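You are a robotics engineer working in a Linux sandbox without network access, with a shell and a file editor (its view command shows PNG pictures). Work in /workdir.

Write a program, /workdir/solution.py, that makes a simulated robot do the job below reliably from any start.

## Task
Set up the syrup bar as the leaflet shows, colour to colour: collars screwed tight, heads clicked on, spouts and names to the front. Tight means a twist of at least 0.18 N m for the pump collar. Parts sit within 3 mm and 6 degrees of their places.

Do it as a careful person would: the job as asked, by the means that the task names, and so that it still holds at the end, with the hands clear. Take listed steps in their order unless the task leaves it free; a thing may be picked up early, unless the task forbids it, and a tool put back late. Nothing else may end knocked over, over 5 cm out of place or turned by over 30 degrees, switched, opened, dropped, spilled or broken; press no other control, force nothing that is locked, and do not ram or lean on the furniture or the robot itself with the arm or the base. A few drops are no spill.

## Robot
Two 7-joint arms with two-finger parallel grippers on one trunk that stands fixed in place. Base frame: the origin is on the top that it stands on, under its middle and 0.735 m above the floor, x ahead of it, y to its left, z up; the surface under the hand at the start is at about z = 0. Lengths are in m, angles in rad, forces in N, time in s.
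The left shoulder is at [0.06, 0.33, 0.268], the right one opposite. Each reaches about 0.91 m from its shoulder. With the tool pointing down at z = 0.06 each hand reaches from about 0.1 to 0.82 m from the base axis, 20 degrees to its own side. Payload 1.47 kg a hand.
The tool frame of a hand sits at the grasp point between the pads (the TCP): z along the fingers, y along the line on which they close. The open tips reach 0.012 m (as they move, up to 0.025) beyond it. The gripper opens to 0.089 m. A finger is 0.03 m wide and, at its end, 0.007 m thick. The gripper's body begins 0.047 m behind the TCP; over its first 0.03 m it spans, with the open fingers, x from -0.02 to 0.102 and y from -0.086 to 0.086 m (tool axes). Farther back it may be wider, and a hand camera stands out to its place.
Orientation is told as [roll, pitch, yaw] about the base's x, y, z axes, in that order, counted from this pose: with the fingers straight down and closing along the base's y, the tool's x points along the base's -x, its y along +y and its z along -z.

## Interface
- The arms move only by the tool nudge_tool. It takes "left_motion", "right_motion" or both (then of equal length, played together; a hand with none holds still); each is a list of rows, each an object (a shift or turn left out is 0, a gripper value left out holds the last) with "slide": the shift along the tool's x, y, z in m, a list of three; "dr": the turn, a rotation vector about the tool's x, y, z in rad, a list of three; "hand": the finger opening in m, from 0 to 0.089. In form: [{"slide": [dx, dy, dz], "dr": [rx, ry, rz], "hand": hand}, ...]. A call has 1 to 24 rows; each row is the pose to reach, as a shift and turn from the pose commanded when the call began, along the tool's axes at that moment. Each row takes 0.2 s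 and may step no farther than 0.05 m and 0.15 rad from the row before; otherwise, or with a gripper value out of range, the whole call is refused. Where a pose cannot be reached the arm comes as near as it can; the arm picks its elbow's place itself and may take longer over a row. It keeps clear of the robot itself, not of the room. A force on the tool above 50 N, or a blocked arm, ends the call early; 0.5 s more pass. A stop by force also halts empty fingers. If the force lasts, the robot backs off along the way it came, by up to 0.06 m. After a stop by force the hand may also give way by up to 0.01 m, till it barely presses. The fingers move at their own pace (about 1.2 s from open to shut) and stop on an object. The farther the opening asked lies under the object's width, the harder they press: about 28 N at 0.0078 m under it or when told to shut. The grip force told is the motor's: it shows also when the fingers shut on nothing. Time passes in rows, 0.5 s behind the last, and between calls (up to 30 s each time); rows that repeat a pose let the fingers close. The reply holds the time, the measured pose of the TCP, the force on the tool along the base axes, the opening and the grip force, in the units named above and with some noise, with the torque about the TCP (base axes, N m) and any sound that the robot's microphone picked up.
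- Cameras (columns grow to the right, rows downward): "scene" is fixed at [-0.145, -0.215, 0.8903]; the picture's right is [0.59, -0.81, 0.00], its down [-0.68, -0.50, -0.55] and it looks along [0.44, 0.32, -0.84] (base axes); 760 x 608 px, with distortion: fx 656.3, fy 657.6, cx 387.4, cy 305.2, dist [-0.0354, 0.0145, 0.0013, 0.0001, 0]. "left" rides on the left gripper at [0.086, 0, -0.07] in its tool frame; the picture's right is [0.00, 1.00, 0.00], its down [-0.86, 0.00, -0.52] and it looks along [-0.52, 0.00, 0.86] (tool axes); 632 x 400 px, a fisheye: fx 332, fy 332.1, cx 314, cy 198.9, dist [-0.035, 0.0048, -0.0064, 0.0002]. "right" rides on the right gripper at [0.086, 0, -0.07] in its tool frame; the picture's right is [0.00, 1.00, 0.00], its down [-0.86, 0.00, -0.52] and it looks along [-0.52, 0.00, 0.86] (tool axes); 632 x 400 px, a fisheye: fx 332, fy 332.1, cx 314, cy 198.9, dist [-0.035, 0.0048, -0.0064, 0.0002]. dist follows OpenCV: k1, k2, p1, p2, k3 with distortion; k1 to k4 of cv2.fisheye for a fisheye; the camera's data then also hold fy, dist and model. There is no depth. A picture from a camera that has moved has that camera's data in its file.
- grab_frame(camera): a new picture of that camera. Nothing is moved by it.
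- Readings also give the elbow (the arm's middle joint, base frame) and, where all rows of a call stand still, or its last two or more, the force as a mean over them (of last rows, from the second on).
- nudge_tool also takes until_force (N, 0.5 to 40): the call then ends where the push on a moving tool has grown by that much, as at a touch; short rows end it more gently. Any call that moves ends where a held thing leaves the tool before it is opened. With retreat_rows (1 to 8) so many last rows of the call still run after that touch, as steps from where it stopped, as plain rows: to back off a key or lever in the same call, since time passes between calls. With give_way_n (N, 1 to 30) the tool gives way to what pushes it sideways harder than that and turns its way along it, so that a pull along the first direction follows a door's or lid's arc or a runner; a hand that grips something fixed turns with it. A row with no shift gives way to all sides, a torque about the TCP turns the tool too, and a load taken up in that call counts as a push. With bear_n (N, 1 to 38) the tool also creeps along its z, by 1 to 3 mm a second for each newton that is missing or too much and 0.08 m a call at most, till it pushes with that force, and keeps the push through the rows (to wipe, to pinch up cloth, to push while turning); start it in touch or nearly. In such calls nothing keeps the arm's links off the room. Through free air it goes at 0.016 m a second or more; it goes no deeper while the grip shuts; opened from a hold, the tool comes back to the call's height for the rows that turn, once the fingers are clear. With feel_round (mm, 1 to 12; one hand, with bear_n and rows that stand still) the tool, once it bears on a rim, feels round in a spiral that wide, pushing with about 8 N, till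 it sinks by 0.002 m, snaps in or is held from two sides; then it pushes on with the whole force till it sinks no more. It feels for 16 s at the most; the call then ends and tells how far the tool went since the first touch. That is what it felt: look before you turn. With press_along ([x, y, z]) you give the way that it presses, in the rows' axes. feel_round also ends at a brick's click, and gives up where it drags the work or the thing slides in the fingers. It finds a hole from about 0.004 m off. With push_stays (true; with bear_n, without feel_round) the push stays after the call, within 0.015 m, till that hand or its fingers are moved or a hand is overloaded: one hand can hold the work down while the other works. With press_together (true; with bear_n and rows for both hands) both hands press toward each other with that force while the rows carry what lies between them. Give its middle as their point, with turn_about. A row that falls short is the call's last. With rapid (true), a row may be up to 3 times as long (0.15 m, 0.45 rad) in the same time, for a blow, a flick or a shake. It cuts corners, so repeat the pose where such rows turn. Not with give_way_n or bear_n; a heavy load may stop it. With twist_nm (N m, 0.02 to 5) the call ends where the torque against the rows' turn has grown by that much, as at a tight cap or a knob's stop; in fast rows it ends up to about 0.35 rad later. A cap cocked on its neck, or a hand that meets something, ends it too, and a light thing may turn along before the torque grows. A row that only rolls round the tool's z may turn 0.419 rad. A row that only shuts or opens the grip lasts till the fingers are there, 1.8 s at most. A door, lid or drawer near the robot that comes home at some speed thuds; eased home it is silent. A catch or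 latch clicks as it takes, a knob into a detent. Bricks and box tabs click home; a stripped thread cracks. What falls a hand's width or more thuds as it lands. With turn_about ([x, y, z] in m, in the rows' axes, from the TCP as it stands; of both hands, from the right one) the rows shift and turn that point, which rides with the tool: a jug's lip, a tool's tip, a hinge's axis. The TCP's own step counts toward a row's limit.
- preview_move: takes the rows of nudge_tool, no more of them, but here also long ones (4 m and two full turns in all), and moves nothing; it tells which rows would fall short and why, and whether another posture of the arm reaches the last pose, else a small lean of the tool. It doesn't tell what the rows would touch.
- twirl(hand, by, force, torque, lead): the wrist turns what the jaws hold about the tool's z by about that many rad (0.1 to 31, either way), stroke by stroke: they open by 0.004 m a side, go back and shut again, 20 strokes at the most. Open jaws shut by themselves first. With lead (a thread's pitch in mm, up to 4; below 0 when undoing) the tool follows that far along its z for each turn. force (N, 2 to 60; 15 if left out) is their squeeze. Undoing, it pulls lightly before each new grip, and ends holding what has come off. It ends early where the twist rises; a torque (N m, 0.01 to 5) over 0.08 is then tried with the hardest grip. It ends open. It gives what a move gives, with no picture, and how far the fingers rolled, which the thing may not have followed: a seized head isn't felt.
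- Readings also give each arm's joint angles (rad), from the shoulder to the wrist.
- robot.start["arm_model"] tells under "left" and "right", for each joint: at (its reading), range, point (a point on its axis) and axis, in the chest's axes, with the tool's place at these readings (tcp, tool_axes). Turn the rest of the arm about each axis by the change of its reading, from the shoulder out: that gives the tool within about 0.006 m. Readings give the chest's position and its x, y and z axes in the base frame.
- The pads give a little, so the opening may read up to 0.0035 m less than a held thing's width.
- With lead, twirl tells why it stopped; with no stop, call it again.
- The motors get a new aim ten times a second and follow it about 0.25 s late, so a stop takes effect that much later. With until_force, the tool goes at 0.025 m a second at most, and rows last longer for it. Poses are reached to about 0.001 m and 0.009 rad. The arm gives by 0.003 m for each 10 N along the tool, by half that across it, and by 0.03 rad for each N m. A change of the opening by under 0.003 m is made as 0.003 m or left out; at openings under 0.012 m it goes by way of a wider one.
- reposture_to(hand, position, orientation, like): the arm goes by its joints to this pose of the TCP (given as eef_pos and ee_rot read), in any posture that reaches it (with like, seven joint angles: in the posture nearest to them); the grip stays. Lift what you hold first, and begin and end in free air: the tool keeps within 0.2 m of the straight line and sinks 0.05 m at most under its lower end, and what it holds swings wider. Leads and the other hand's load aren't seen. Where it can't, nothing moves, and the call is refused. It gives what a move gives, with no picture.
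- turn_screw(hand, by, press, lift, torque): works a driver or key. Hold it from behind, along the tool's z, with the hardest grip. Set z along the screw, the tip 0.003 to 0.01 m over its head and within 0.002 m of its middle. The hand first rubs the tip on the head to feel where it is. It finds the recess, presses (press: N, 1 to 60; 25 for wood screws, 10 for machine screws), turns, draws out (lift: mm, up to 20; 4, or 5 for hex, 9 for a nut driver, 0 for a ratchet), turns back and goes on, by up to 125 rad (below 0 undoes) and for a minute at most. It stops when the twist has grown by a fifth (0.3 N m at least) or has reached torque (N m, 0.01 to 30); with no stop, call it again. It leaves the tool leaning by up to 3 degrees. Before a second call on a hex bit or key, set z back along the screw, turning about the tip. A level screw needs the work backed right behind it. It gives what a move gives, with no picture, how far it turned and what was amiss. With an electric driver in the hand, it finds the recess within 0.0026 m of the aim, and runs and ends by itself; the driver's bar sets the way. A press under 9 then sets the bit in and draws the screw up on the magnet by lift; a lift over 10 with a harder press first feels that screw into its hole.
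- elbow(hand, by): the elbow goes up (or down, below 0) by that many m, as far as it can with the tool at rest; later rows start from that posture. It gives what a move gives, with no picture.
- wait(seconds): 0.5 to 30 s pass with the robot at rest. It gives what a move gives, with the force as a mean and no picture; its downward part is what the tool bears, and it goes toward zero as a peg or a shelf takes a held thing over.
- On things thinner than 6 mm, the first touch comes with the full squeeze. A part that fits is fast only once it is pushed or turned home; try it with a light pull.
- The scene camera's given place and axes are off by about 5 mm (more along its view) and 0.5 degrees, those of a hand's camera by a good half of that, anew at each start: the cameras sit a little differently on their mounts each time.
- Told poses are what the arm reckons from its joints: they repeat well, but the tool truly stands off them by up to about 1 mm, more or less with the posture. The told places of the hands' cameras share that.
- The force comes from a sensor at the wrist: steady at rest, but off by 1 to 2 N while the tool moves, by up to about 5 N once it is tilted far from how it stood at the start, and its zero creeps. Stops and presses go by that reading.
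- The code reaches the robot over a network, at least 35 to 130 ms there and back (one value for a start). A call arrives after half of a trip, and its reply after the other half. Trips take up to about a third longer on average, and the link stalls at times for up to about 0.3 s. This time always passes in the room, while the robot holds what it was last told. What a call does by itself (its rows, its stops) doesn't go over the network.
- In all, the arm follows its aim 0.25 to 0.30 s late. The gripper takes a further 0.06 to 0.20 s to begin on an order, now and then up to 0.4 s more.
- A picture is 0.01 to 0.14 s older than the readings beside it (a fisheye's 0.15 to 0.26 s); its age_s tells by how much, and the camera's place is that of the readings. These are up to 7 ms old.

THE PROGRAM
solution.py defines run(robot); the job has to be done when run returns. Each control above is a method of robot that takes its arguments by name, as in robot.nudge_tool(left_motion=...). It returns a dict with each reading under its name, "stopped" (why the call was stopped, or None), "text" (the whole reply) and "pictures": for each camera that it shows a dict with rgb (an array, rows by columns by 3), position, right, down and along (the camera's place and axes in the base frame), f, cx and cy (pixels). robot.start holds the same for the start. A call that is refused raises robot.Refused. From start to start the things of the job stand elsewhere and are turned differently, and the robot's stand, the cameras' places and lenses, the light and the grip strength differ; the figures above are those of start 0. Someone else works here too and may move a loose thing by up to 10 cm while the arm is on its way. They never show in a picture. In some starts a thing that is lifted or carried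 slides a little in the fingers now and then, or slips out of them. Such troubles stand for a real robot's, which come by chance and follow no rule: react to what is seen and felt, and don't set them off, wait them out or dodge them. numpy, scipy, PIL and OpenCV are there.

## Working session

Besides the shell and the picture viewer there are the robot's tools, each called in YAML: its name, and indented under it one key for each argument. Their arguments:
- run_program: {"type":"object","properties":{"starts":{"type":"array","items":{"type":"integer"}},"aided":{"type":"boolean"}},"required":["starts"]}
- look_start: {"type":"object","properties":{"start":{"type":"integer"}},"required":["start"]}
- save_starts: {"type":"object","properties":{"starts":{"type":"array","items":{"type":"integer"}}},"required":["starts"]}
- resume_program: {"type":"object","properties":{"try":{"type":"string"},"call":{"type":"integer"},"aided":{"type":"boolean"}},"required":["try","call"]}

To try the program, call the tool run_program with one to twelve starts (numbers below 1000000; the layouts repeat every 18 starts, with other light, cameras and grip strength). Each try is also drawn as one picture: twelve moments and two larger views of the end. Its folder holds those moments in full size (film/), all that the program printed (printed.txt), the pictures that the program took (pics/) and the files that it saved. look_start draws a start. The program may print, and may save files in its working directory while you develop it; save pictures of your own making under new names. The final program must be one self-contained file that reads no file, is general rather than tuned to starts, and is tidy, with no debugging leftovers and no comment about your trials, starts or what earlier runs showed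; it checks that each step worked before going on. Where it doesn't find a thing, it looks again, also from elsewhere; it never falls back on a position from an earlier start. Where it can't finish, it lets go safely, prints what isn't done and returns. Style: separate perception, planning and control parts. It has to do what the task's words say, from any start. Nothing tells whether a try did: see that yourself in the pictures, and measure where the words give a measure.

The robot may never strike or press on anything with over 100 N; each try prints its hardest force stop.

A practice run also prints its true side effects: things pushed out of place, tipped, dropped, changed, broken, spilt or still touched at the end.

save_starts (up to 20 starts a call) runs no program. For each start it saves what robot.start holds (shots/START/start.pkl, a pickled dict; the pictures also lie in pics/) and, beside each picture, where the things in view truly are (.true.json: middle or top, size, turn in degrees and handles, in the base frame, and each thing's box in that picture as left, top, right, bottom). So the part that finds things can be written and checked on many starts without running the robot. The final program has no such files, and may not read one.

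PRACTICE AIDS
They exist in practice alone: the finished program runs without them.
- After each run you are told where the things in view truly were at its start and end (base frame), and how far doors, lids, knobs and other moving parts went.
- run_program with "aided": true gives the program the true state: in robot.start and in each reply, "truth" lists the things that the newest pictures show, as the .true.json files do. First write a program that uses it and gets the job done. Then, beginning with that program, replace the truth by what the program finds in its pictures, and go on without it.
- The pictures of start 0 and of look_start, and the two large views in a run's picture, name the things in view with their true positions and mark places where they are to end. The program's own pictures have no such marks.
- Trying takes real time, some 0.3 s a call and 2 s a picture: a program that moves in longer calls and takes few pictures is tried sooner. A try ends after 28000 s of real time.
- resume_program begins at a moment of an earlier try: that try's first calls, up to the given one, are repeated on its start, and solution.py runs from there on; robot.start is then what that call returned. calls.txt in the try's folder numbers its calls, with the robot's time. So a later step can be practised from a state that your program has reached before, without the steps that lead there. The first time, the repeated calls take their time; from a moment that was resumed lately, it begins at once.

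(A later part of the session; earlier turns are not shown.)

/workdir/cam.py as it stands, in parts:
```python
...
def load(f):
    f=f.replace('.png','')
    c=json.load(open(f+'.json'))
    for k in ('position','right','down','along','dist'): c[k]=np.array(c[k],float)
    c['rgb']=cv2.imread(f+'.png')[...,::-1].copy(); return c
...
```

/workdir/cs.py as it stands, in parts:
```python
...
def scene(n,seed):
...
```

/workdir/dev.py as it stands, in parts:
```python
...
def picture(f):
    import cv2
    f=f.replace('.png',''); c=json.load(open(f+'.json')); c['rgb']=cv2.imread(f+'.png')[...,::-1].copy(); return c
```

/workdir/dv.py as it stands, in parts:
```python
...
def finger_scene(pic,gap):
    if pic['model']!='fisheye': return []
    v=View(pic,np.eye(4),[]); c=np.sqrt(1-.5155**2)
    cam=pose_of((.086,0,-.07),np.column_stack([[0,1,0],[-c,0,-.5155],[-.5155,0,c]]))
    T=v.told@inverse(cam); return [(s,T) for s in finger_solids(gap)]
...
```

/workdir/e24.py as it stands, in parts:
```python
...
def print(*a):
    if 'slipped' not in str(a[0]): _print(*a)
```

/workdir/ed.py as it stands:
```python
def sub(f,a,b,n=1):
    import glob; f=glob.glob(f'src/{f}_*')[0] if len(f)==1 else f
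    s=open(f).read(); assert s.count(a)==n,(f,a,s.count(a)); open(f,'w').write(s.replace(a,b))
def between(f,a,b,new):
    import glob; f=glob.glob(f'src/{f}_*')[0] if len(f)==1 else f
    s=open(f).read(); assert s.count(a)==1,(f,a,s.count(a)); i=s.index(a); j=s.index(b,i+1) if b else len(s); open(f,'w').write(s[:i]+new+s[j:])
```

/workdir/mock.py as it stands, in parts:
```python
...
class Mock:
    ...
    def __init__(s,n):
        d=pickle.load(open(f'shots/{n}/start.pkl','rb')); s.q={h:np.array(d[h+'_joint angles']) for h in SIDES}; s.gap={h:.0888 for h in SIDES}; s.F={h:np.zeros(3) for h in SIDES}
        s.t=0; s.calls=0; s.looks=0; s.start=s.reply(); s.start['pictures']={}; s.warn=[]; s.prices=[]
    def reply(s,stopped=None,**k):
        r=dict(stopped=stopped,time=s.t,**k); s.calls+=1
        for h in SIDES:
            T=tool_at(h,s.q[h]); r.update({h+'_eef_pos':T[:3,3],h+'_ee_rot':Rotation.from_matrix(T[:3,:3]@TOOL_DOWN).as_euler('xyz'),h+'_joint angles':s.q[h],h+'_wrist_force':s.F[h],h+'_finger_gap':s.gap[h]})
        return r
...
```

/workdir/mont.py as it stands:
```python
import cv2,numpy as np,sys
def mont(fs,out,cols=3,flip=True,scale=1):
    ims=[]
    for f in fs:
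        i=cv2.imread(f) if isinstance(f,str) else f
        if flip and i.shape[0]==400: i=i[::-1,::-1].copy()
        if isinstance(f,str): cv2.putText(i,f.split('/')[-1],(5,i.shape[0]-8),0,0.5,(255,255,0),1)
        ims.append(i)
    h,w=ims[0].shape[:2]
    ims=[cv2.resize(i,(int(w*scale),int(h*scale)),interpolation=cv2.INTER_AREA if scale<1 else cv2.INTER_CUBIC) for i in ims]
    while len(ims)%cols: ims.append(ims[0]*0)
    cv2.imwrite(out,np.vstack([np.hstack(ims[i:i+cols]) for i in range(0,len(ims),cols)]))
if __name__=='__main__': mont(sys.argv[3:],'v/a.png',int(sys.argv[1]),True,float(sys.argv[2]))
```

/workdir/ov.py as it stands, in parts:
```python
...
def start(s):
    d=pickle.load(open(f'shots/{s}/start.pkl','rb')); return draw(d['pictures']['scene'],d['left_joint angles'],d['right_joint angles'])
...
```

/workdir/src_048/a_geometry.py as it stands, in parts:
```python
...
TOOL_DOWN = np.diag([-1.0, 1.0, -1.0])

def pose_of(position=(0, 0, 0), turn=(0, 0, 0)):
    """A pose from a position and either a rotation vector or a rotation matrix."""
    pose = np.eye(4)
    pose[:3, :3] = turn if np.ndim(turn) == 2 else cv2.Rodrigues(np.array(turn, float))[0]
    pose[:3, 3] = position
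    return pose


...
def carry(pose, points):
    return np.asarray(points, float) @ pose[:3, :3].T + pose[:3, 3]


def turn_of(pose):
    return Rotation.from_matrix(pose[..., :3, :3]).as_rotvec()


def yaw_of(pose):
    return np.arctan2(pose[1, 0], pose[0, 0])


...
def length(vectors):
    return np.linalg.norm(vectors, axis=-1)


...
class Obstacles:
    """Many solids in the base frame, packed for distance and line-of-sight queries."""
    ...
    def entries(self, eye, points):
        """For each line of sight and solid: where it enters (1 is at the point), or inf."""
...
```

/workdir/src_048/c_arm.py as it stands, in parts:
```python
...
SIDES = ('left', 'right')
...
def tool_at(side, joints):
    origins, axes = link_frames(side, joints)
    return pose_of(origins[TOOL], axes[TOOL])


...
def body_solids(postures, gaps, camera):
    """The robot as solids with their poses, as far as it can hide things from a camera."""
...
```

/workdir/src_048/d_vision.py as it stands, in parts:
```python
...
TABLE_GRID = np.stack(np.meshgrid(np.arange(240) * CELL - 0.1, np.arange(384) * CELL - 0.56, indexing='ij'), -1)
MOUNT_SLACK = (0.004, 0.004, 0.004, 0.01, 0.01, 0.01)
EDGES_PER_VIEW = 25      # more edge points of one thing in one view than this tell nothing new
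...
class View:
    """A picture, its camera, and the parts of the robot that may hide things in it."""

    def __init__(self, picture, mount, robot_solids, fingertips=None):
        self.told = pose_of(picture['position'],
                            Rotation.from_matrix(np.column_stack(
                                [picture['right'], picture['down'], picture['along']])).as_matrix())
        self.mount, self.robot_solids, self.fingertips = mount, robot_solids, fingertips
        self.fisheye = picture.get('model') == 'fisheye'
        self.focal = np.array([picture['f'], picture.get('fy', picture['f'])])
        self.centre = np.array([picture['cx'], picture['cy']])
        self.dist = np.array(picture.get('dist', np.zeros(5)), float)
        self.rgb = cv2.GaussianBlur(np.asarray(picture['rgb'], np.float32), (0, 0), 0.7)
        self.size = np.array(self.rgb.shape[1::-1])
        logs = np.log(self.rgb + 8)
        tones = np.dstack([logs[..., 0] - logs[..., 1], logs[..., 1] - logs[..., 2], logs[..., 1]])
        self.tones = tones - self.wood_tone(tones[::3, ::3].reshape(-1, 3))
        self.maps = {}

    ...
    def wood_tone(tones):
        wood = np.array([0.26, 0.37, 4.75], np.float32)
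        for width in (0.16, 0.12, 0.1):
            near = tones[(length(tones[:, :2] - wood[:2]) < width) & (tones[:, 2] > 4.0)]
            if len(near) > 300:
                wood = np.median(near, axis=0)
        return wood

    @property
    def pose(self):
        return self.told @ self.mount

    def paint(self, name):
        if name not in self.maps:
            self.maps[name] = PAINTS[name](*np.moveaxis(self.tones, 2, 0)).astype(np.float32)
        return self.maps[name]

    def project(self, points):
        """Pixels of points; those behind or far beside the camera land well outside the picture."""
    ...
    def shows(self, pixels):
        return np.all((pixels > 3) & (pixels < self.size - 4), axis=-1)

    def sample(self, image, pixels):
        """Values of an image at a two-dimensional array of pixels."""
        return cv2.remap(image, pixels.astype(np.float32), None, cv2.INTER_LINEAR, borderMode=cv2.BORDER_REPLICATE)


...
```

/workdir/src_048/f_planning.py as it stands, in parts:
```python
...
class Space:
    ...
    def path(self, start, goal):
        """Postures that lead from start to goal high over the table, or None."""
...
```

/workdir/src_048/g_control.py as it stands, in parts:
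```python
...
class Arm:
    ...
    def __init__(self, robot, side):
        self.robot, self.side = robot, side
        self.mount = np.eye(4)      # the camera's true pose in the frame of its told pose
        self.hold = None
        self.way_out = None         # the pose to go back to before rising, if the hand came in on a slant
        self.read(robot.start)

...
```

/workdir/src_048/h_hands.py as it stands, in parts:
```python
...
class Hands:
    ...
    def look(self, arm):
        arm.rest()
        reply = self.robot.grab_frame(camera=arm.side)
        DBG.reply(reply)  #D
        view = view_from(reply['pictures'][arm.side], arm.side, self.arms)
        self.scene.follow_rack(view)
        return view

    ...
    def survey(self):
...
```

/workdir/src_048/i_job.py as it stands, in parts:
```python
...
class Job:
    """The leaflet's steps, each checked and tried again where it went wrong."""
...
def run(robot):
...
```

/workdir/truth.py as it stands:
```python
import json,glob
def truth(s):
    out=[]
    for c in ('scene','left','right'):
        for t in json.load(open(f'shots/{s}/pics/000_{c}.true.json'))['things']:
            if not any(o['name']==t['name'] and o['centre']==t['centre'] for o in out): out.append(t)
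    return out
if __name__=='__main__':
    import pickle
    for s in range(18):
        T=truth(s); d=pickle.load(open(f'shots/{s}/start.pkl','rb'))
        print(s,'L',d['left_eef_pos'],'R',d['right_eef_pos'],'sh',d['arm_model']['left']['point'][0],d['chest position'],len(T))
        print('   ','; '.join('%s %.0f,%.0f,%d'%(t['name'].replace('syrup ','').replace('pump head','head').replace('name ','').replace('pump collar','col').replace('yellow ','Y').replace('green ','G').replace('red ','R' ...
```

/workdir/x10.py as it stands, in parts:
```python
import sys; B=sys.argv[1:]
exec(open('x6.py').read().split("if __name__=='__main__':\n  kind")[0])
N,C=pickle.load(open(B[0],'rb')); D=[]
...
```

```bash
cd /workdir && cat dv.py | head -60; cat build.py; sed -n 1,126p src/b_shapes.py
```

```text
from dev import *
import numpy as np, cv2, os
globals().update(lib())
def finger_scene(pic,gap):
    if pic['model']!='fisheye': return []
    v=View(pic,np.eye(4),[]); c=np.sqrt(1-.5155**2)
    cam=pose_of((.086,0,-.07),np.column_stack([[0,1,0],[-c,0,-.5155],[-.5155,0,c]]))
    T=v.told@inverse(cam); return [(s,T) for s in finger_solids(gap)]
def mk(f,mount=None,gap=.089):
    p=picture(f); v=View(p,np.eye(4) if mount is None else mount,finger_scene(p,gap)); v.name=f.split('/')[-1]; v.raw=p['rgb']; return v
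def draw(view,things,scale=3,box=None,reach=3,others=(),fingers=False,gamma=.75):
    im=np.clip(255*(view.raw[...,::-1]/255.)**gamma,0,255).astype(np.uint8); im=cv2.resize(im,None,fx=scale,fy=scale,interpolation=cv2.INTER_CUBIC)
    allp=[]
    for t in things:
        sc=Obstacles(view.robot_solids+[p for o in list(things)+list(others) if o is not t for p in o.placed()])
        o=Outline(t,t.pose,view,sc)
        if not len(o.points): continue
        d,w=o.edges(reach); allp.append(o.pixels)
        for p,n,di,wi in zip(o.pixels,o.normals,d,w):
            a=((p+.5)*scale-.5); cv2.circle(im,tuple((a*8).astype(int)),8,(255,255,0),-1,cv2.LINE_AA,3)
            if wi>.2: b=((p+di*n+.5)*scale-.5); cv2.circle(im,tuple((b*8).astype(int)),8,(255,0,255),-1,cv2.LINE_AA,3)
    if fingers:
        for s,T in view.robot_solids:
            P,_=Outline.trace(carry(T,s.corners),view.pose[:3,3],.005,8); cv2.polylines(im,[((view.project(P)+.5)*scale).astype(np.int32)],True,(0,255,0),1)
    if box:
        c=np.vstack(allp).mean(0)*scale if allp else (0,0); x=int(np.clip(c[0]-box/2,0,im.shape[1]-box)); y=int(np.clip(c[1]-box/2,0,im.shape[0]-box)); im=im[y:y+box,x:x+box]
    im=im[::-1,::-1].copy() if view.fisheye else im.copy()
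    cv2.putText(im,getattr(view,'name',''),(4,14),0,.45,(255,255,255),1); return im
def from_truth(t):
    n=t['name']; col=n.split()[0] if n.split()[0] in COLOURS else None
    kind={'bottle':'bottle','pump':'pump','collar':'collar','head':'head','card':'card','caddy':'caddy'}[n.split()[-1]]
    a=np.radians(t['yaw']); c=np.array(t['centre']); z=t['foot_top_z'][0]+(0.108 if kind=='pump' else 0)
    T=flat_pose(c[0],c[1],a,z)
    if kind=='head': T=T@pose_of((0,.016,0))
    return Thing(kind,col,T)
np.set_printoptions(precision=2,suppress=True,linewidth=200)
def resid(things,views,allt):
    for t in things:
        R=[]
        for v in views:
            o=Outline(t,t.pose,v,scenery_for(t,v,allt))
            if len(o.points)>8:
                d,w=o.edges(2); R.append(np.c_[d,w])
        if R:
            R=np.vstack(R); w=R[:,1]; print(f'  {str(t):14s} n {len(R):5d} clear {w.mean():.2f} mean {np.average(R[:,0],weights=w+1e-9):+.2f} rms {np.sqrt(np.average(R[:,0]**2,weights=w+1e-9)):.2f}',end=' '); print((t.pose[:3,3]-t.p0[:3,3])*1000,round(np.degrees(wrap(yaw_of(t.pose)-yaw_of(t.p0))),1))
def mshow(m): print('mount',m[:3,3]*1000,np.degrees(turn_of(m)))
def racks(T):
    out=[]
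    for kind,k2 in (('pump','rack'),('card','holder')):
        P=np.array([t.pose[:2,3] for t in T if t.kind==kind])
        if len(P)<3: continue
        d=np.linalg.svd(P-P.mean(0))[2][0]; out.append(Thing(k2,None,flat_pose(*P.mean(0),np.arctan2(d[1],d[0]))))
    return out
def startviews(s,cams=('scene','left','right')):
    d=pickle.load(open(f'shots/{s}/start.pkl','rb')); V=[]
    for c in cams:
        v=View(d['pictures'][c],np.eye(4),body_solids({h:d[h+'_joint angles'] for h in SIDES},{h:d[h+'_finger_gap'] for h in SIDES},c)); v.name=f'{s} {c}'; v.raw=d['pictures'][c]['rgb']; V.append(v)
    return V
class A_:
    pass
import glob,sys
src=''.join(open(f).read() for f in sorted(glob.glob('/workdir/src/*.py')))
if not sys.argv[1:]: src=''.join(l for l in src.splitlines(True) if not l.rstrip().endswith('#D'))
for f in sys.argv[1:]: src+='\n\n'+(open(f).read() if f.endswith('.py') else f+'\n')
open('/workdir/solution.py','w').write(src); compile(src,'solution.py','exec'); print(src.count('\n'),'lines')


# ======================================================================================
# The things of the job. Each frame has z up and the thing's front towards -y.
# ======================================================================================

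COLOURS = ('yellow', 'red', 'green')
PLACES = (-0.08, 0.0, 0.08)          # along the caddy, left to right as seen from its front
POCKET, POCKET_Y, POCKET_FLOOR = 0.052, 0.0175, 0.014
SLOT_Y, SLOT_FLOOR = -0.0385, 0.024
CADDY_TOP, HEAD_TOP = 0.04, 0.0238
SEAT_HEIGHTS = {'bottle': POCKET_FLOOR, 'pump': 0.136, 'collar': 0.123, 'head': 0.167, 'card': SLOT_FLOOR}
KINDS = tuple(SEAT_HEIGHTS)          # in the leaflet's order
BENEATH = {'bottle': (), 'pump': ('bottle',), 'collar': ('pump', 'bottle'), 'head': ('pump', 'collar', 'bottle'),
           'card': ()}
PITCH = {'pump': 0.062, 'card': 0.08}     # in the rack and in the holder
RACK_TOP = 0.12
HOLDER_FLOOR, HOLDER_TOP = 0.005, 0.015
LEAFLET_SIZE, LEAFLET_LEAN = (0.42, 0.302), 0.525


def shape_of(kind, paint):
    """The solids of a kind of thing. Parts have their origin where they bear on their seat."""
    if kind == 'bottle':
        return [block(paint, 0.0494, 0.0494, 0, 0.1, corner=0.0055, bevel=(0.002, 0.0095)),
                disc(paint, 0.028, 0.099, 0.122)]
    if kind == 'pump':
        return [disc(paint, 0.0258, 0, 0.003), disc(paint, 0.0145, 0.003, 0.0185, bevel=(0, 0.002)),
                disc('white', 0.008, 0.018, 0.0436), disc(paint, 0.0164, -0.029, 0, bevel=(0.001, 0)),
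                disc('white', 0.0055, -0.108, -0.029)]
    if kind == 'held pump':     # the stem is in the fingers' shadow, and the tube's end tells how it hangs
        flange, neck, stem, body, tube = shape_of('pump', paint)
        stem.paint = 'any'
        return [flange, neck, stem, body, tube, disc('white', 0.0055, -0.1081, -0.105, least_points=30)]
    if kind == 'collar':
        return [disc('black', 0.037, 0, 0.018, bevel=(0.001, 0.001))]
    if kind == 'head':
        return [disc(paint, 0.021, 0, 0.021), disc(paint, 0.026, 0.02, HEAD_TOP, bevel=(0.001, 0.002)),
                rod(paint, 0.0066, (0, -0.009, 0.018), (0, -0.04, 0.017)),
                rod(paint, 0.0064, (0, -0.0388, 0.0175), (0, -0.0417, 0.01))]
    if kind == 'card':
        return [block(paint, 0.0518, 0.003, 0, 0.046)]
    if kind == 'caddy':
        def wall(left, right, front, back, corner=0.0):
            return block('walnut', right - left, back - front, POCKET_FLOOR, CADDY_TOP,
                         ((left + right) / 2, (front + back) / 2), corner=corner, bevel=(0, 0.001))
        front, back = POCKET_Y - POCKET / 2, POCKET_Y + POCKET / 2
        return [*[block('white', POCKET + 0.004, POCKET + 0.004, 0.013, POCKET_FLOOR, (x, POCKET_Y)) for x in PLACES],
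                block(None, 0.256, 0.114, 0, 0.008, corner=0.011),
                block('walnut', 0.256, 0.114, 0.008, POCKET_FLOOR - 0.0002, corner=0.011),
                wall(-0.118, 0.118, -0.057, front), wall(-0.118, 0.118, back, 0.057),
                wall(-0.128, -0.08 - POCKET / 2, -0.057, 0.057, 0.011),
                wall(0.08 + POCKET / 2, 0.128, -0.057, 0.057, 0.011),
                wall(POCKET / 2 - 0.08, -POCKET / 2, -0.02, 0.05), wall(POCKET / 2, 0.08 - POCKET / 2, -0.02, 0.05),
                *[block('shade', 0.055, 0.006, CADDY_TOP, CADDY_TOP + 0.0002, (x, SLOT_Y)) for x in PLACES]]
    if kind == 'slot':          # its mouth, from the seat of its card; the short ends count as much as the sides
        rim = CADDY_TOP - SLOT_FLOOR
        ends = [block('shade', 0.0002, 0.005, rim, rim + 0.0002, (x, 0), least_points=60) for x in (-0.0281, 0.0281)]
        return [block('shade', 0.0564, 0.006, rim, rim + 0.0002), *ends]
    if kind == 'fingertips':
        return [block('shade', width, thick, back, tip, (0, sign * y)) for sign in (-1, 1)
                for width, thick, y, back, tip in ((0.0276, 0.002, 0.0453, -0.012, 0.0096),
                                                   (0.029, 0.006, 0.0493, -0.004, 0.0107))]
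    if kind == 'rack':
        return [block('pine', 0.176, 0.044, 0.112, RACK_TOP - 0.0002), block('white', 0.176, 0.068, 0, 0.004),
                *[block(None, 0.008, 0.044, 0, 0.112, (x, 0)) for x in (-0.084, 0.084)]]
    if kind == 'holder':
        return [block(None, 0.232, 0.038, 0, HOLDER_TOP)]
    if kind == 'leaflet':
        width, height = LEAFLET_SIZE
        sheet = pose_of(turn=(-LEAFLET_LEAN, 0, 0)) @ pose_of((0, 0.002, height / 2))
        return [Solid('white', (width, 0.004, height), sheet), block(None, width, 0.2, 0, 0.02, (0, 0.12))]
    if kind == 'wall':
        return [block(None, 4.0, 1.0, 0, 2.0, (0, 0.5))]
    return []


class Mark(NamedTuple):
    """A patch with a pattern, which tells apart poses that have the same outline."""
    points: list        # rows of points across the pattern
    normal: tuple
    plain: float        # along the rows, the brightness of a face without the mark varies by less
    flips: list


MARKS = {
    # the name
    'card': Mark([[(x, -0.0015, z) for x in np.linspace(-0.02, 0.02, 21)] for z in np.linspace(0.031, 0.04, 4)],
                 (0, -1, 0), 0.1, [turn_about(0.023 * UP, np.pi * axis) for axis in np.eye(3)]),
    # the wide mouth
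    'collar': Mark([[(r * np.cos(a), r * np.sin(a), 0) for r in (0.0115, 0.016)] for a in np.arange(24) * np.pi / 12],
                   (0, 0, -1), 0.27, [turn_about(0.009 * UP, (np.pi, 0, 0))]),
}


class Thing:
    """Something in the room and where it is believed to be."""

    def __init__(self, kind, colour=None, pose=None, held=False):
        self.kind, self.colour, self.pose = kind, colour, pose
        self.solids = shape_of('held pump' if held and kind == 'pump' else kind, colour)
        self.corners = np.array([corner for solid in self.solids for corner in solid.corners])

    def __str__(self):
        return f'{self.colour} {self.kind}' if self.colour else self.kind

    def placed(self):
        return [] if self.pose is None else [(solid, self.pose) for solid in self.solids]


def names(things):
    return ', '.join(map(str, things))


def obstacles_of(things):
    return Obstacles([placed for thing in things for placed in thing.placed()])


def seat_of(kind, colour, caddy):
    """Where a part of this kind and colour belongs, for a pose of the caddy."""
    return caddy @ pose_of((PLACES[COLOURS.index(colour)], SLOT_Y if kind == 'card' else POCKET_Y, SEAT_HEIGHTS[kind]))


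def is_at_seat(thing, caddy):
    return (thing.kind in SEAT_HEIGHTS and thing.pose is not None
            and apart(thing.pose, seat_of(thing.kind, thing.colour, caddy)) < 0.012)
```

```bash
cd /workdir && cat dev.py | head -40; cat > rp.py <<'EOF'
"""replay of a run's survey from its recorded pictures: rp.replay(run) -> job, views"""
from dv import *
import json, glob, pickle
class Out(Exception): pass
class Replay:
    class Refused(Exception): pass
    def __init__(s,run):
        n=int(run.split('start')[1]); s.start=pickle.load(open(f'shots/{n}/start.pkl','rb'))
        s.q={h:np.array(s.start[h+'_joint angles']) for h in SIDES}
        s.P=sorted(glob.glob(f'runs/{run}/pics/*.png'),key=lambda f:int(os.path.basename(f).split('_')[0]))[3:]; s.k=0; s.log=[]; s.n=0
    def reply(s):
        r={'stopped':None,'time':0}
        for h in SIDES:
            T=tool_at(h,s.q[h]); r.update({h+'_eef_pos':T[:3,3],h+'_ee_rot':Rotation.from_matrix(T[:3,:3]@TOOL_DOWN).as_euler('xyz'),h+'_joint angles':s.q[h],h+'_wrist_force':np.zeros(3),h+'_finger_gap':.0888})
        s.n+=1
        return r
    def nudge_tool(s,**k):
        for h in SIDES:
            if h+'_motion' in k:
                row=k[h+'_motion'][-1]; T=tool_at(h,s.q[h])@pose_of(row.get('slide',(0,0,0)),row.get('dr',(0,0,0))); q=s.q[h].copy()
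                for _ in range(30):
                    def e(q): A=tool_at(h,q); return np.r_[T[:3,3]-A[:3,3],turn_of(T[:3,:3]@A[:3,:3].T)]
                    e0=e(q); J=np.array([(e0-e(q+1e-5*d))/1e-5 for d in np.eye(7)]).T; q=q+.5*np.linalg.pinv(J)@e0
                s.q[h]=q
        return s.reply()
    def reposture_to(s,hand,position,orientation,like):
        s.log.append((s.n+1,hand,s.q[hand].copy(),np.array(like))); s.q[hand]=np.array(like); return s.reply()
    def wait(s,seconds): return s.reply()
    def grab_frame(s,camera):
        if s.k>=len(s.P): raise Out
        want=carry(tool_at(camera,s.q[camera]),(.086,0,-.07))
        for k in list(range(s.k,len(s.P)))+list(range(s.k)):
            j=json.load(open(s.P[k][:-3]+'json'))
            if camera in s.P[k] and length(want-j['position'])<.02: break
        else: raise Out(f'no picture {camera} {want}')
        if k!=s.k: print('jump',s.k,k)
        s.k=k+1; r=s.reply(); p=picture(s.P[k]); p['name']=os.path.basename(s.P[k]); r['pictures']={camera:p}; return r
def replay(run):
    R=Replay(run); job=Job(R); V=[]; look=job.hands.look
    def lk(arm):
        v=look(arm); p=picture(R.P[R.k-1]); v.raw=p['rgb']; v.name=os.path.basename(R.P[R.k-1]); V.append(v); return v
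    job.hands.look=lk; job.hands.survey(); return R,job,V
def show(S):
    for t in S.things: print(f'{str(t):14s}',None if t.pose is None else ((t.pose[:3,3]*1000).round(),round(np.degrees(yaw_of(t.pose)))),np.round(getattr(t,'score',0),2))
if __name__=='__main__':
    R,job,V=replay(sys.argv[1]); show(job.scene)
    pickle.dump(([t.pose for t in job.scene.things],[v.name for v in V]),open('rp.pkl','wb'))
    from mont import mont
    mont([f'runs/{sys.argv[1]}/pics/'+v.name for v in V],'v/b.png',3,True,.75)
EOF
time python3 rp.py 048_start280
```

```text
import glob,json,pickle,sys,time
from mont import mont
def lib(*names):
    class N:
        def __getattr__(s,k): return lambda *a,**k:None
    g={'DBG':N()}
    for f in sorted(glob.glob('/workdir/src/*.py')):
        if not names or f.split('/')[-1][0] in names: exec(compile(open(f).read(),f,'exec'),g)
    return g
def picture(f):
    import cv2
    f=f.replace('.png',''); c=json.load(open(f+'.json')); c['rgb']=cv2.imread(f+'.png')[...,::-1].copy(); return c
caddy          None [0.1  2.87]
yellow bottle  None [0.03 3.26]
red bottle     (array([173., 631.,  -0.]), 19) [0.04 6.4 ]
green bottle   (array([434., 134.,  -0.]), 50) [0.46 9.59]
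yellow card    None [0.   6.29]
red card       (array([ 468., -172.,    5.]), -89) [0. 0.]
green card     None [0.07 6.  ]
yellow head    (array([268., -45.,   0.]), 12) [0.07 3.64]
red head       (array([364.,  84.,   0.]), -79) [0.09 0.17]
green head     (array([361.,  19.,   0.]), -77) [0.11 7.  ]
yellow pump    None [0.08 2.  ]
red pump       None [0.09 4.31]
green pump     None [0.12 3.29]
yellow collar  (array([180., -48.,  -0.]), 0) [ 0.13 10.18]
red collar     (array([236.,  54.,  -0.]), 0) [ 0.1  10.61]
green collar   (array([161., 162.,  -0.]), -4) [ 0.1  10.61]
leaflet        (array([520., 184.,   0.]), -86) 0
rack           None 0
holder         (array([467., -92.,   0.]), -89) 0
wall           (array([743.,  32.,   0.]), -88) 0
wall           None 0
wall           None 0
real	0m44.464s
user	1m1.010s
sys	0m1.370s
```

View /workdir/v/b.png

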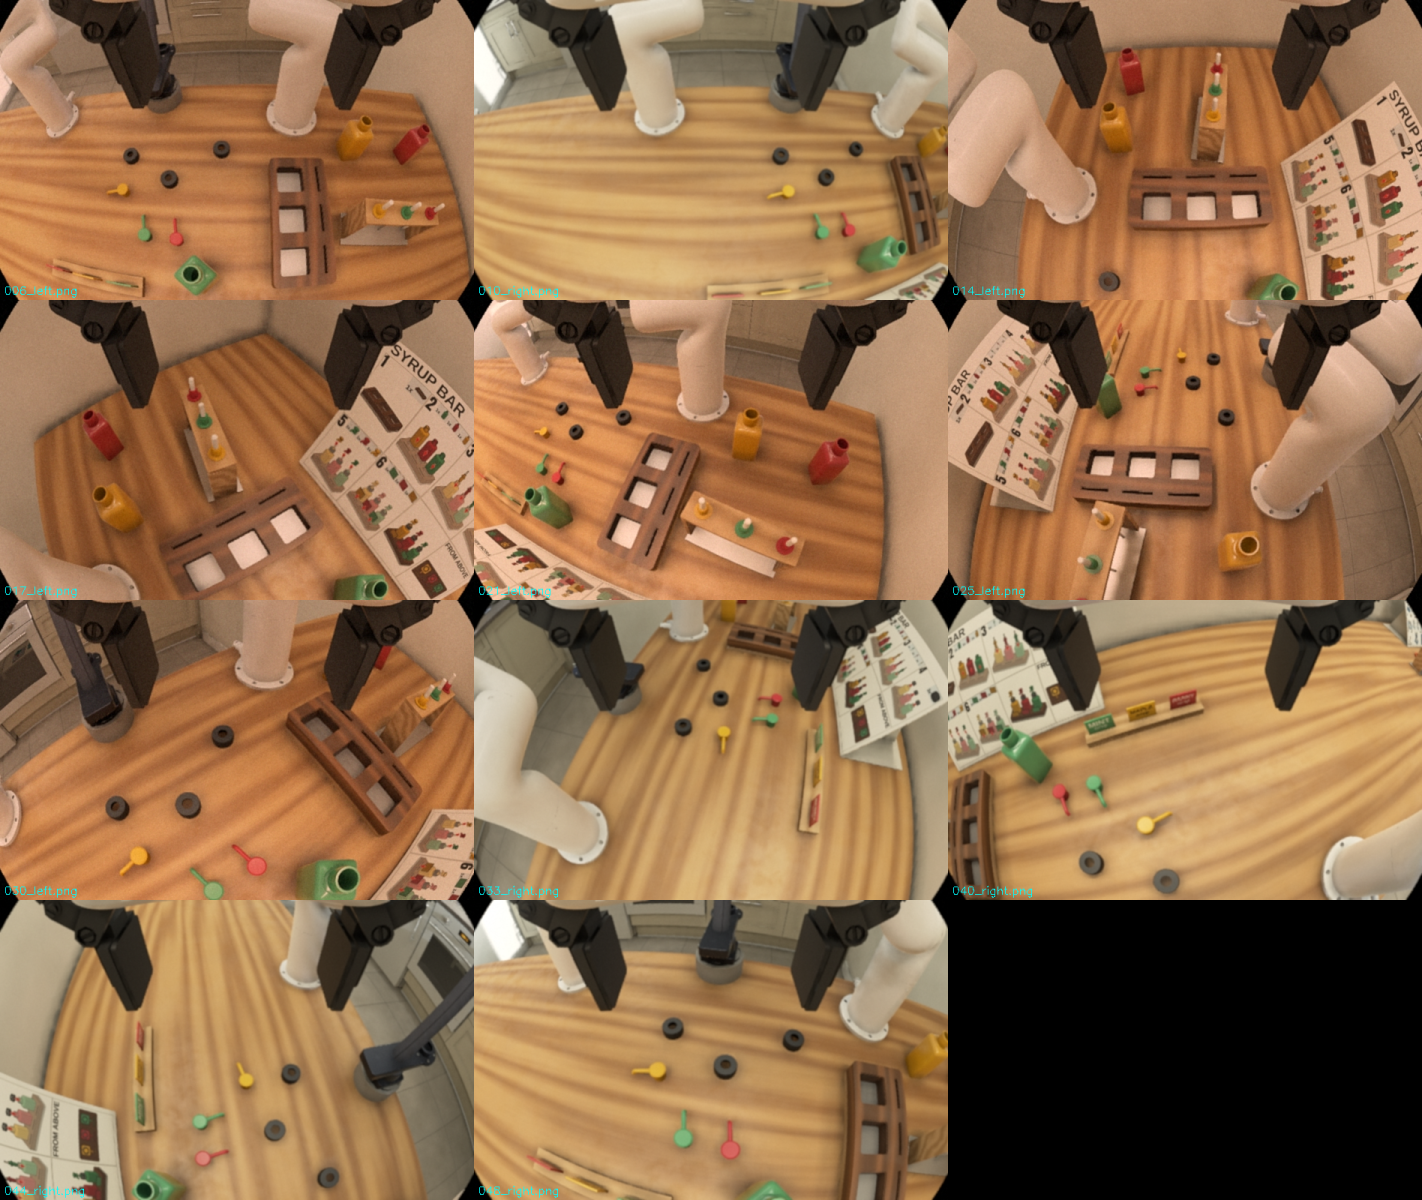

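```bash
cd /workdir && cat > y1.py <<'EOF'
from dv import *
import json
def tones_of(v):
    logs=np.log(v.rgb+8); return np.dstack([logs[...,0]-logs[...,1],logs[...,1]-logs[...,2],logs[...,1]])
P=np.stack(np.meshgrid(np.arange(.14,.46,.005),np.arange(-.45,.6,.005),[0],indexing='ij'),-1)[:,:,0]
seen={}
for d in sorted(glob.glob('runs/*_start*'))+glob.glob('shots/*'):
    s=int(d.split('start')[-1].split('/')[-1])
    if s not in seen and os.path.exists(d+'/pics/000_left.png') and os.path.exists(d+'/pics/000_scene.png'): seen[s]=d
R=[]
for s,d in sorted(seen.items()):
    for c in ('scene','left','right'):
        v=View(picture(f'{d}/pics/000_{c}.png'),np.eye(4),[]); T=tones_of(v); old=(T-v.tones)[0,0]
        px=v.project(P); g=np.median(v.sample(T,px)[v.shows(px)],0); R.append((s,c,old,g))
for c in ('scene','left','right'):
    G=np.array([r[3] for r in R if r[1]==c]); print(c,len(G),'mean',G.mean(0),'sd',G.std(0),'min',G.min(0),'max',G.max(0))
for s,c,o,g in sorted(R,key=lambda r:-length((r[2]-r[3])[:2]))[:8]: print(s,c,o,g)
print('extremes')
for s,c,o,g in sorted([r for r in R if r[1]!='scene'],key=lambda r:-length(r[3][:2]-(.26,.37)))[:14]: print(s,c,o,g,seen[s])
pickle.dump(R,open('y1.pkl','wb'))
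EOF
time python3 y1.py
```

```text
scene 149 mean [0.26 0.35 4.67] sd [0.03 0.04 0.12] min [0.17 0.2  4.37] max [0.39 0.47 5.06]
left 149 mean [0.25 0.36 4.73] sd [0.04 0.04 0.12] min [0.16 0.27 4.42] max [0.4  0.48 5.05]
right 149 mean [0.26 0.34 4.69] sd [0.03 0.04 0.14] min [0.19 0.23 4.28] max [0.35 0.42 5.11]
280 left [0.23 0.24 5.1 ] [0.4  0.48 4.98]
48 right [0.23 0.35 5.01] [0.24 0.29 4.88]
13 right [0.29 0.39 4.84] [0.31 0.33 4.61]
215 scene [0.26 0.34 4.41] [0.23 0.28 4.49]
258 right [0.25 0.4  5.  ] [0.25 0.34 4.91]
276 right [0.27 0.37 4.79] [0.26 0.31 4.69]
240 right [0.22 0.36 4.61] [0.21 0.3  4.49]
237 right [0.23 0.34 4.8 ] [0.22 0.28 4.68]
extremes
280 left [0.23 0.24 5.1 ] [0.4  0.48 4.98] runs/048_start280
181 right [0.19 0.28 5.1 ] [0.2  0.23 4.99] runs/028_start181
249 right [0.19 0.29 4.79] [0.19 0.25 4.71] runs/045_start249
27 right [0.19 0.27 4.78] [0.2  0.26 4.68] runs/029_start27
241 left [0.19 0.3  4.61] [0.18 0.27 4.62] runs/042_start241
165 left [0.19 0.31 4.8 ] [0.17 0.28 4.81] runs/023_start165
174 left [0.19 0.32 4.94] [0.17 0.29 4.92] runs/023_start174
165 right [0.21 0.31 4.89] [0.21 0.26 4.82] runs/023_start165
208 left [0.19 0.31 4.62] [0.18 0.28 4.61] runs/030_start208
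168 right [0.21 0.31 5.02] [0.21 0.26 4.92] runs/023_start168
27 left [0.2  0.27 4.86] [0.2  0.27 4.83] runs/029_start27
181 left [0.2  0.3  4.95] [0.2  0.27 4.93] runs/028_start181
137 right [0.26 0.29 4.83] [0.26 0.26 4.75] runs/019_start137
211 left [0.23 0.3  4.77] [0.21 0.27 4.77] runs/030_start211
real	0m16.326s
user	0m11.204s
sys	0m1.929s
```

```bash
cd /workdir && cat ed.py; grep -n "View(" src/*.py mock.py dv.py; sed -n 60,100p dv.py; cat > solution.py <<'EOF'
def run(robot):
    for k in ('left_eef_pos','left_ee_rot','left_joint angles','left_elbow','left_wrist_force','left_ft_torque','stopped','right_eef_pos'):
        print(k, robot.start.get(k))
    robot.grab_frame(camera='left')
EOF
```

```text
def sub(f,a,b,n=1):
    import glob; f=glob.glob(f'src/{f}_*')[0] if len(f)==1 else f
    s=open(f).read(); assert s.count(a)==n,(f,a,s.count(a)); open(f,'w').write(s.replace(a,b))
def between(f,a,b,new):
    import glob; f=glob.glob(f'src/{f}_*')[0] if len(f)==1 else f
    s=open(f).read(); assert s.count(a)==1,(f,a,s.count(a)); i=s.index(a); j=s.index(b,i+1) if b else len(s); open(f,'w').write(s[:i]+new+s[j:])
src/g_control.py:162:        return View(picture, np.eye(4), solids)
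src/g_control.py:165:    return View(picture, arm.mount, solids, fingertips)
dv.py:6:    v=View(pic,np.eye(4),[]); c=np.sqrt(1-.5155**2)
dv.py:10:    p=picture(f); v=View(p,np.eye(4) if mount is None else mount,finger_scene(p,gap)); v.name=f.split('/')[-1]; v.raw=p['rgb']; return v
dv.py:57:        v=View(d['pictures'][c],np.eye(4),body_solids({h:d[h+'_joint angles'] for h in SIDES},{h:d[h+'_finger_gap'] for h in SIDES},c)); v.name=f'{s} {c}'; v.raw=d['pictures'][c]['rgb']; V.append(v)
dv.py:64:        v=View(p,mounts.get(c,np.eye(4)),body_solids(q,g,c),Thing('fingertips',pose=T[c]) if c in SIDES and g[c]>.088 else None); v.name=f'{i} {c}'; v.raw=p['rgb']; v.cam=c; v.tools=T; v.q=q; v.gaps=g; V.append(v)
dv.py:78:    v=View(p,r['mounts'].get(c,np.eye(4)).copy(),body_solids(r['q'],r['gaps'],c),Thing('fingertips',pose=r['tools'][c]) if c in SIDES and r['gaps'][c]>.088 else None); v.name=f"p{r['n']} {c}"; v.raw=p['rgb']; v.cam=c
    pass
def logviews(d,mounts=None):
    mounts=mounts or {h:np.eye(4) for h in SIDES}; V=[]
    for i,(c,p,q,g,T) in enumerate(pickle.load(open(d+'/log.pkl','rb'))):
        v=View(p,mounts.get(c,np.eye(4)),body_solids(q,g,c),Thing('fingertips',pose=T[c]) if c in SIDES and g[c]>.088 else None); v.name=f'{i} {c}'; v.raw=p['rgb']; v.cam=c; v.tools=T; v.q=q; v.gaps=g; V.append(v)
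    return V,mounts
def runviews(d):
    """views of a debug run: each with .things (believed before the look), .load, .tools"""
    out=[]
    for name in sorted(glob.glob(sorted(glob.glob(f'runs/{d}*'))[0]+'/views*.pkl')):
        f=open(name,'rb')
        while True:
            try: r=pickle.load(f)
            except EOFError: break
            out.append(r)
    return out
def rv(r):
    p=dict(r['pic']); p['rgb']=cv2.imdecode(p['rgb'],1); c=r['cam']
    v=View(p,r['mounts'].get(c,np.eye(4)).copy(),body_solids(r['q'],r['gaps'],c),Thing('fingertips',pose=r['tools'][c]) if c in SIDES and r['gaps'][c]>.088 else None); v.name=f"p{r['n']} {c}"; v.raw=p['rgb']; v.cam=c
    v.tool=r['tools'].get(c); v.things=[Thing(k,col,P) for k,col,P in r['things']]; v.load=r['load'].get(c); v.r=r
    return v
def thing(v,kind,col=None): return next(t for t in v.things if t.kind==kind and t.colour==col)
```

resume_program:
  try: "048_start280"
  call: 577

```text
start 280: the program ran to its end; ended at 1240 s after 1 calls; force stops 1, the hardest at 142 N; side effects: none; picture: runs/050_start280/film.png
truly, at the start (base frame, m): syrup caddy middle [0.328, 0.317, 0.02], turned 180.0 degrees; yellow syrup bottle middle [0.162, 0.457, 0.061], turned -175.0 degrees; yellow syrup pump middle [0.349, 0.431, 0.088], turned -99.0 degrees; yellow name card middle [0.467, -0.092, 0.028], turned -89.0 degrees; red syrup bottle middle [0.172, 0.629, 0.061], turned -72.0 degrees; red syrup pump middle [0.368, 0.553, 0.088], turned -99.0 degrees; red name card middle [0.469, -0.172, 0.028], turned -89.0 degrees; green syrup bottle middle [0.434, 0.134, 0.061], turned 50.0 degrees; green syrup pump middle [0.359, 0.492, 0.088], turned -99.0 degrees; green name card middle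 [0.466, -0.012, 0.028], turned -89.0 degrees; pump collar middle [0.162, 0.162, 0.009], turned -55.0 degrees; yellow pump head middle [0.272, -0.061, 0.012], turned 12.0 degrees; pump collar middle [0.236, 0.054, 0.009], turned -92.0 degrees; red pump head middle [0.348, 0.081, 0.012], turned -79.0 degrees; pump collar middle [0.181, -0.048, 0.009], turned -70.0 degrees; green pump head middle [0.346, 0.016, 0.012], turned -77.0 degrees
truly, at the end (base frame, m): syrup caddy middle [0.328, 0.317, 0.02], turned 180.0 degrees; yellow syrup bottle middle [0.162, 0.457, 0.061], turned -175.0 degrees; yellow syrup pump middle [0.349, 0.431, 0.088], turned -99.0 degrees; yellow name card middle [0.467, -0.092, 0.028], turned -89.0 degrees; red syrup bottle middle [0.172, 0.629, 0.061], turned -72.0 degrees; red syrup pump middle [0.368, 0.553, 0.088], turned -99.0 degrees; red name card middle [0.469, -0.172, 0.028], turned -89.0 degrees; green syrup bottle middle [0.434, 0.134, 0.061], turned 50.0 degrees; green syrup pump middle [0.359, 0.492, 0.088], turned -99.0 degrees; green name card middle [0.466, -0.012, 0.028], turned -89.0 degrees; pump collar middle [0.162, 0.162, 0.009], turned -55.0 degrees; yellow pump head middle [0.272, -0.061, 0.012], turned 12.0 degrees; pump collar middle [0.236, 0.054, 0.009], turned -92.0 degrees; red pump head middle [0.348, 0.081, 0.012], turned -79.0 degrees; pump collar middle [0.181, -0.048, 0.009], turned -70.0 degrees; green pump head middle [0.346, 0.016, 0.012], turned -77.0 degrees
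left_eef_pos [0.2422, 0.7466, 0.2436]
left_ee_rot [-0.032, 0.047, -2.255]
left_joint angles [-1.119, -0.099, -0.03, 2.119, -0.024, 1.068, -0.25]
left_elbow [0.0688, 0.3521, 0.5649]
left_wrist_force [0.2, -0.4, -0.6]
left_ft_torque [0.06, 0.09, -0.01]
stopped stopped (left hand): the force on the tool passed its limit at 142 N (the readings are from after the stop); the commanded pose is now the measured one
right_eef_pos [0.3599, -0.1997, 0.3998]
```

```bash
cd /workdir && cp solution_048.txt solution.py && cat > /tmp/e.py <<'EOF'
import sys; sys.path.insert(0,'/workdir')
from ed import *
sub('d','''    def __init__(self, picture, mount, robot_solids, fingertips=None):
''','''    def __init__(self, picture, mount, robot_solids, fingertips=None, wood=None):
        """wood: about what tone this camera gives the table; without it, the picture has to show the table's middle."""
''')
between('d','''        self.tones = tones - self.wood_tone(''','''    @property
    def pose''','''        self.wood = self.commonest_tone(tones, self.table_tone(tones) if wood is None else wood)
        self.tones = tones - self.wood
        self.maps = {}

    def table_tone(self, tones):
        pixels = self.project(TABLE_MIDDLE)
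        clear = np.all(Obstacles(self.robot_solids).entries(self.pose[:3, 3], TABLE_MIDDLE) > 1, axis=1)
        return np.median(self.sample(tones, pixels[None])[0, clear & self.shows(pixels)], axis=0)

    @staticmethod
    def commonest_tone(tones, about):
        tones = tones[::3, ::3].reshape(-1, 3)
        tones = tones[tones[:, 2] > about[2] - 0.75]
        for width in (0.16, 0.12, 0.1):
            near = tones[length(tones[:, :2] - about[:2]) < width]
            if len(near) > 300:
                about = np.median(near, axis=0)
        return about

''')
sub('d','''MOUNT_SLACK =''','''TABLE_MIDDLE = np.array(list(itertools.product(np.arange(0.14, 0.46, 0.01), np.arange(-0.45, 0.6, 0.01), [0])))
MOUNT_SLACK =''')
sub('g','''        self.hold = None
        self.way_out''','''        self.wood = None            # the tone that the camera gives the table
        self.hold = None
        self.way_out''')
sub('g','''    return View(picture, arm.mount, solids, fingertips)
''','''    view = View(picture, arm.mount, solids, fingertips, arm.wood)
    if arm.wood is None:
        arm.wood = view.wood
    return view
''')
EOF
python3 /tmp/e.py && grep -n "def entries" -A22 src/a_geometry.py && sed -i 's/v=View(pic,np.eye(4),\[\]); c=/v=View(pic,np.eye(4),[],None,np.array([.26,.37,4.75])); c=/' dv.py && cat > y2.py <<'EOF'
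"""old and new wood tones over recorded pictures"""
from dv import *
OLD=np.array([.26,.37,4.75],np.float32)
def V(f,wood):
    p=picture(f); return View(p,np.eye(4),finger_scene(p,.089) or body_solids({h:np.zeros(7) for h in SIDES},{h:.08 for h in SIDES},'scene')[:3],None,wood)
if sys.argv[1]=='starts':
    seen={}
    for d in sorted(glob.glob('runs/*_start*'))+glob.glob('shots/*'):
        s=int(d.split('start')[-1].split('/')[-1])
        if s not in seen and os.path.exists(d+'/pics/000_left.png') and os.path.exists(d+'/pics/000_scene.png'): seen[s]=d
    R=[(s,c,V(f'{d}/pics/000_{c}.png',OLD).wood,V(f'{d}/pics/000_{c}.png',None).wood) for s,d in seen.items() for c in ('scene','left','right')]
    for r in sorted(R,key=lambda r:-length((r[2]-r[3])*[1,1,.3]))[:6]: print(*r)
else:
    for d in sorted(glob.glob('runs/048_start*')+glob.glob('runs/045_start249')):
        W={c:V(f'{d}/pics/000_{c}.png',None).wood for c in SIDES}; D=[]
        for f in sorted(glob.glob(d+'/pics/*.png'))[3:]:
            c=f.split('_')[-1][:-4]; v=V(f,W[c]); T=v.tones+v.wood; D.append((f[-14:],View.commonest_tone(T,OLD),v.wood,W[c]))
        a=max(D,key=lambda r:length((r[1]-r[2])*[1,1,.3])); b=max(D,key=lambda r:length((r[3]-r[2])[:2]))
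        print(d[-3:],'change',*a[:3],'| drift',*b,flush=True)
EOF
(time python3 y2.py starts) & (time python3 y2.py runs); wait
```

```text
156:    def entries(self, eye, points):
157-        """For each line of sight and solid: where it enters (1 is at the point), or inf."""
158-        rays = points - eye
159-        entry = np.full((len(points), len(self.solids)), np.inf)
160-        offset = self.middle - eye
161-        along = unit(rays) @ offset.T
162-        ray, k = np.nonzero(length(offset) ** 2 - np.maximum(along, 0) ** 2 < length(self.half) ** 2)
163-        rounded = self.corner[k, None] * (np.abs(self.SIDES[:, :2]).sum(1) - length(self.SIDES[:, :2]))
164-        reach = self.half[k] @ np.abs(self.SIDES).T - rounded
165-        start = np.einsum('ni,nij->nj', -offset[k], self.axes[k]) @ self.SIDES.T
166-        pace = np.einsum('ni,nij->nj', rays[ray], self.axes[k]) @ self.SIDES.T + 1e-12
167-        near, far = (-reach - start) / pace, (reach - start) / pace
168-        first, last = np.minimum(near, far).max(1), np.maximum(near, far).min(1)
169-        hit = (first < last) & (last > 0)
170-        entry[ray[hit], k[hit]] = first[hit]
171-        return entry
249 change s/124_left.png [0.22 0.33 4.6 ] [0.22 0.32 4.63] | drift s/370_left.png [0.21 0.27 4.85] [0.21 0.27 4.85] [0.21 0.32 4.9 ]
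270 change s/102_left.png [0.27 0.4  4.42] [0.29 0.3  4.1 ] | drift s/102_left.png [0.27 0.4  4.42] [0.29 0.3  4.1 ] [0.27 0.38 4.59]
271 change s/573_left.png [0.24 0.35 4.7 ] [0.24 0.35 4.72] | drift s/116_left.png [0.26 0.4  4.63] [0.26 0.4  4.63] [0.23 0.37 4.91]
272 change s/083_left.png [0.22 0.3  4.58] [0.22 0.28 4.58] | drift s/076_left.png [0.21 0.27 4.54] [0.21 0.26 4.54] [0.22 0.36 4.79]
273 change s/184_left.png [0.23 0.29 4.72] [0.22 0.28 4.73] | drift /581_right.png [0.29 0.36 4.86] [0.29 0.36 4.86] [0.26 0.32 5.05]
274 change s/127_left.png [0.28 0.37 4.36] [0.28 0.37 4.35] | drift s/257_left.png [0.27 0.34 4.74] [0.27 0.34 4.74] [0.28 0.39 4.67]
275 change s/065_left.png [0.34 0.36 4.48] [0.33 0.4  4.55] | drift /131_right.png [0.23 0.3  4.8 ] [0.23 0.3  4.8 ] [0.24 0.35 4.87]
280 left [0.23 0.24 5.1 ] [0.43 0.52 4.91]
269 scene [0.38 0.47 4.96] [0.39 0.48 4.94]
130 left [0.35 0.45 4.62] [0.35 0.45 4.6 ]
144 left [0.29 0.45 4.85] [0.29 0.46 4.84]
255 scene [0.26 0.39 4.44] [0.26 0.39 4.43]
5 left [0.22 0.35 4.86] [0.22 0.35 4.86]
276 change /485_right.png [0.28 0.39 4.29] [0.28 0.39 4.3 ] | drift s/135_left.png [0.26 0.29 4.67] [0.26 0.29 4.67] [0.29 0.36 4.6 ]
277 change s/134_left.png [0.3  0.35 4.56] [0.3  0.34 4.55] | drift /433_right.png [0.25 0.32 4.57] [0.26 0.32 4.56] [0.27 0.38 4.65]
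278 change s/092_left.png [0.27 0.3  4.58] [0.26 0.29 4.58] | drift s/092_left.png [0.27 0.3  4.58] [0.26 0.29 4.58] [0.27 0.36 4.79]
279 change s/273_left.png [0.29 0.39 4.46] [0.29 0.4  4.44] | drift /187_right.png [0.26 0.31 4.33] [0.26 0.31 4.32] [0.29 0.4  4.53]
280 change s/484_left.png [0.23 0.23 4.95] [0.47 0.56 4.57] | drift s/017_left.png [0.23 0.23 4.95] [0.47 0.56 4.56] [0.43 0.52 4.91]
281 change s/619_left.png [0.26 0.35 4.54] [0.26 0.35 4.53] | drift s/166_left.png [0.26 0.34 4.76] [0.26 0.34 4.76] [0.27 0.4  4.73]
real	0m32.657s
user	0m26.671s
sys	0m5.114s

real	0m58.872s
user	0m48.614s
sys	0m7.372s
```

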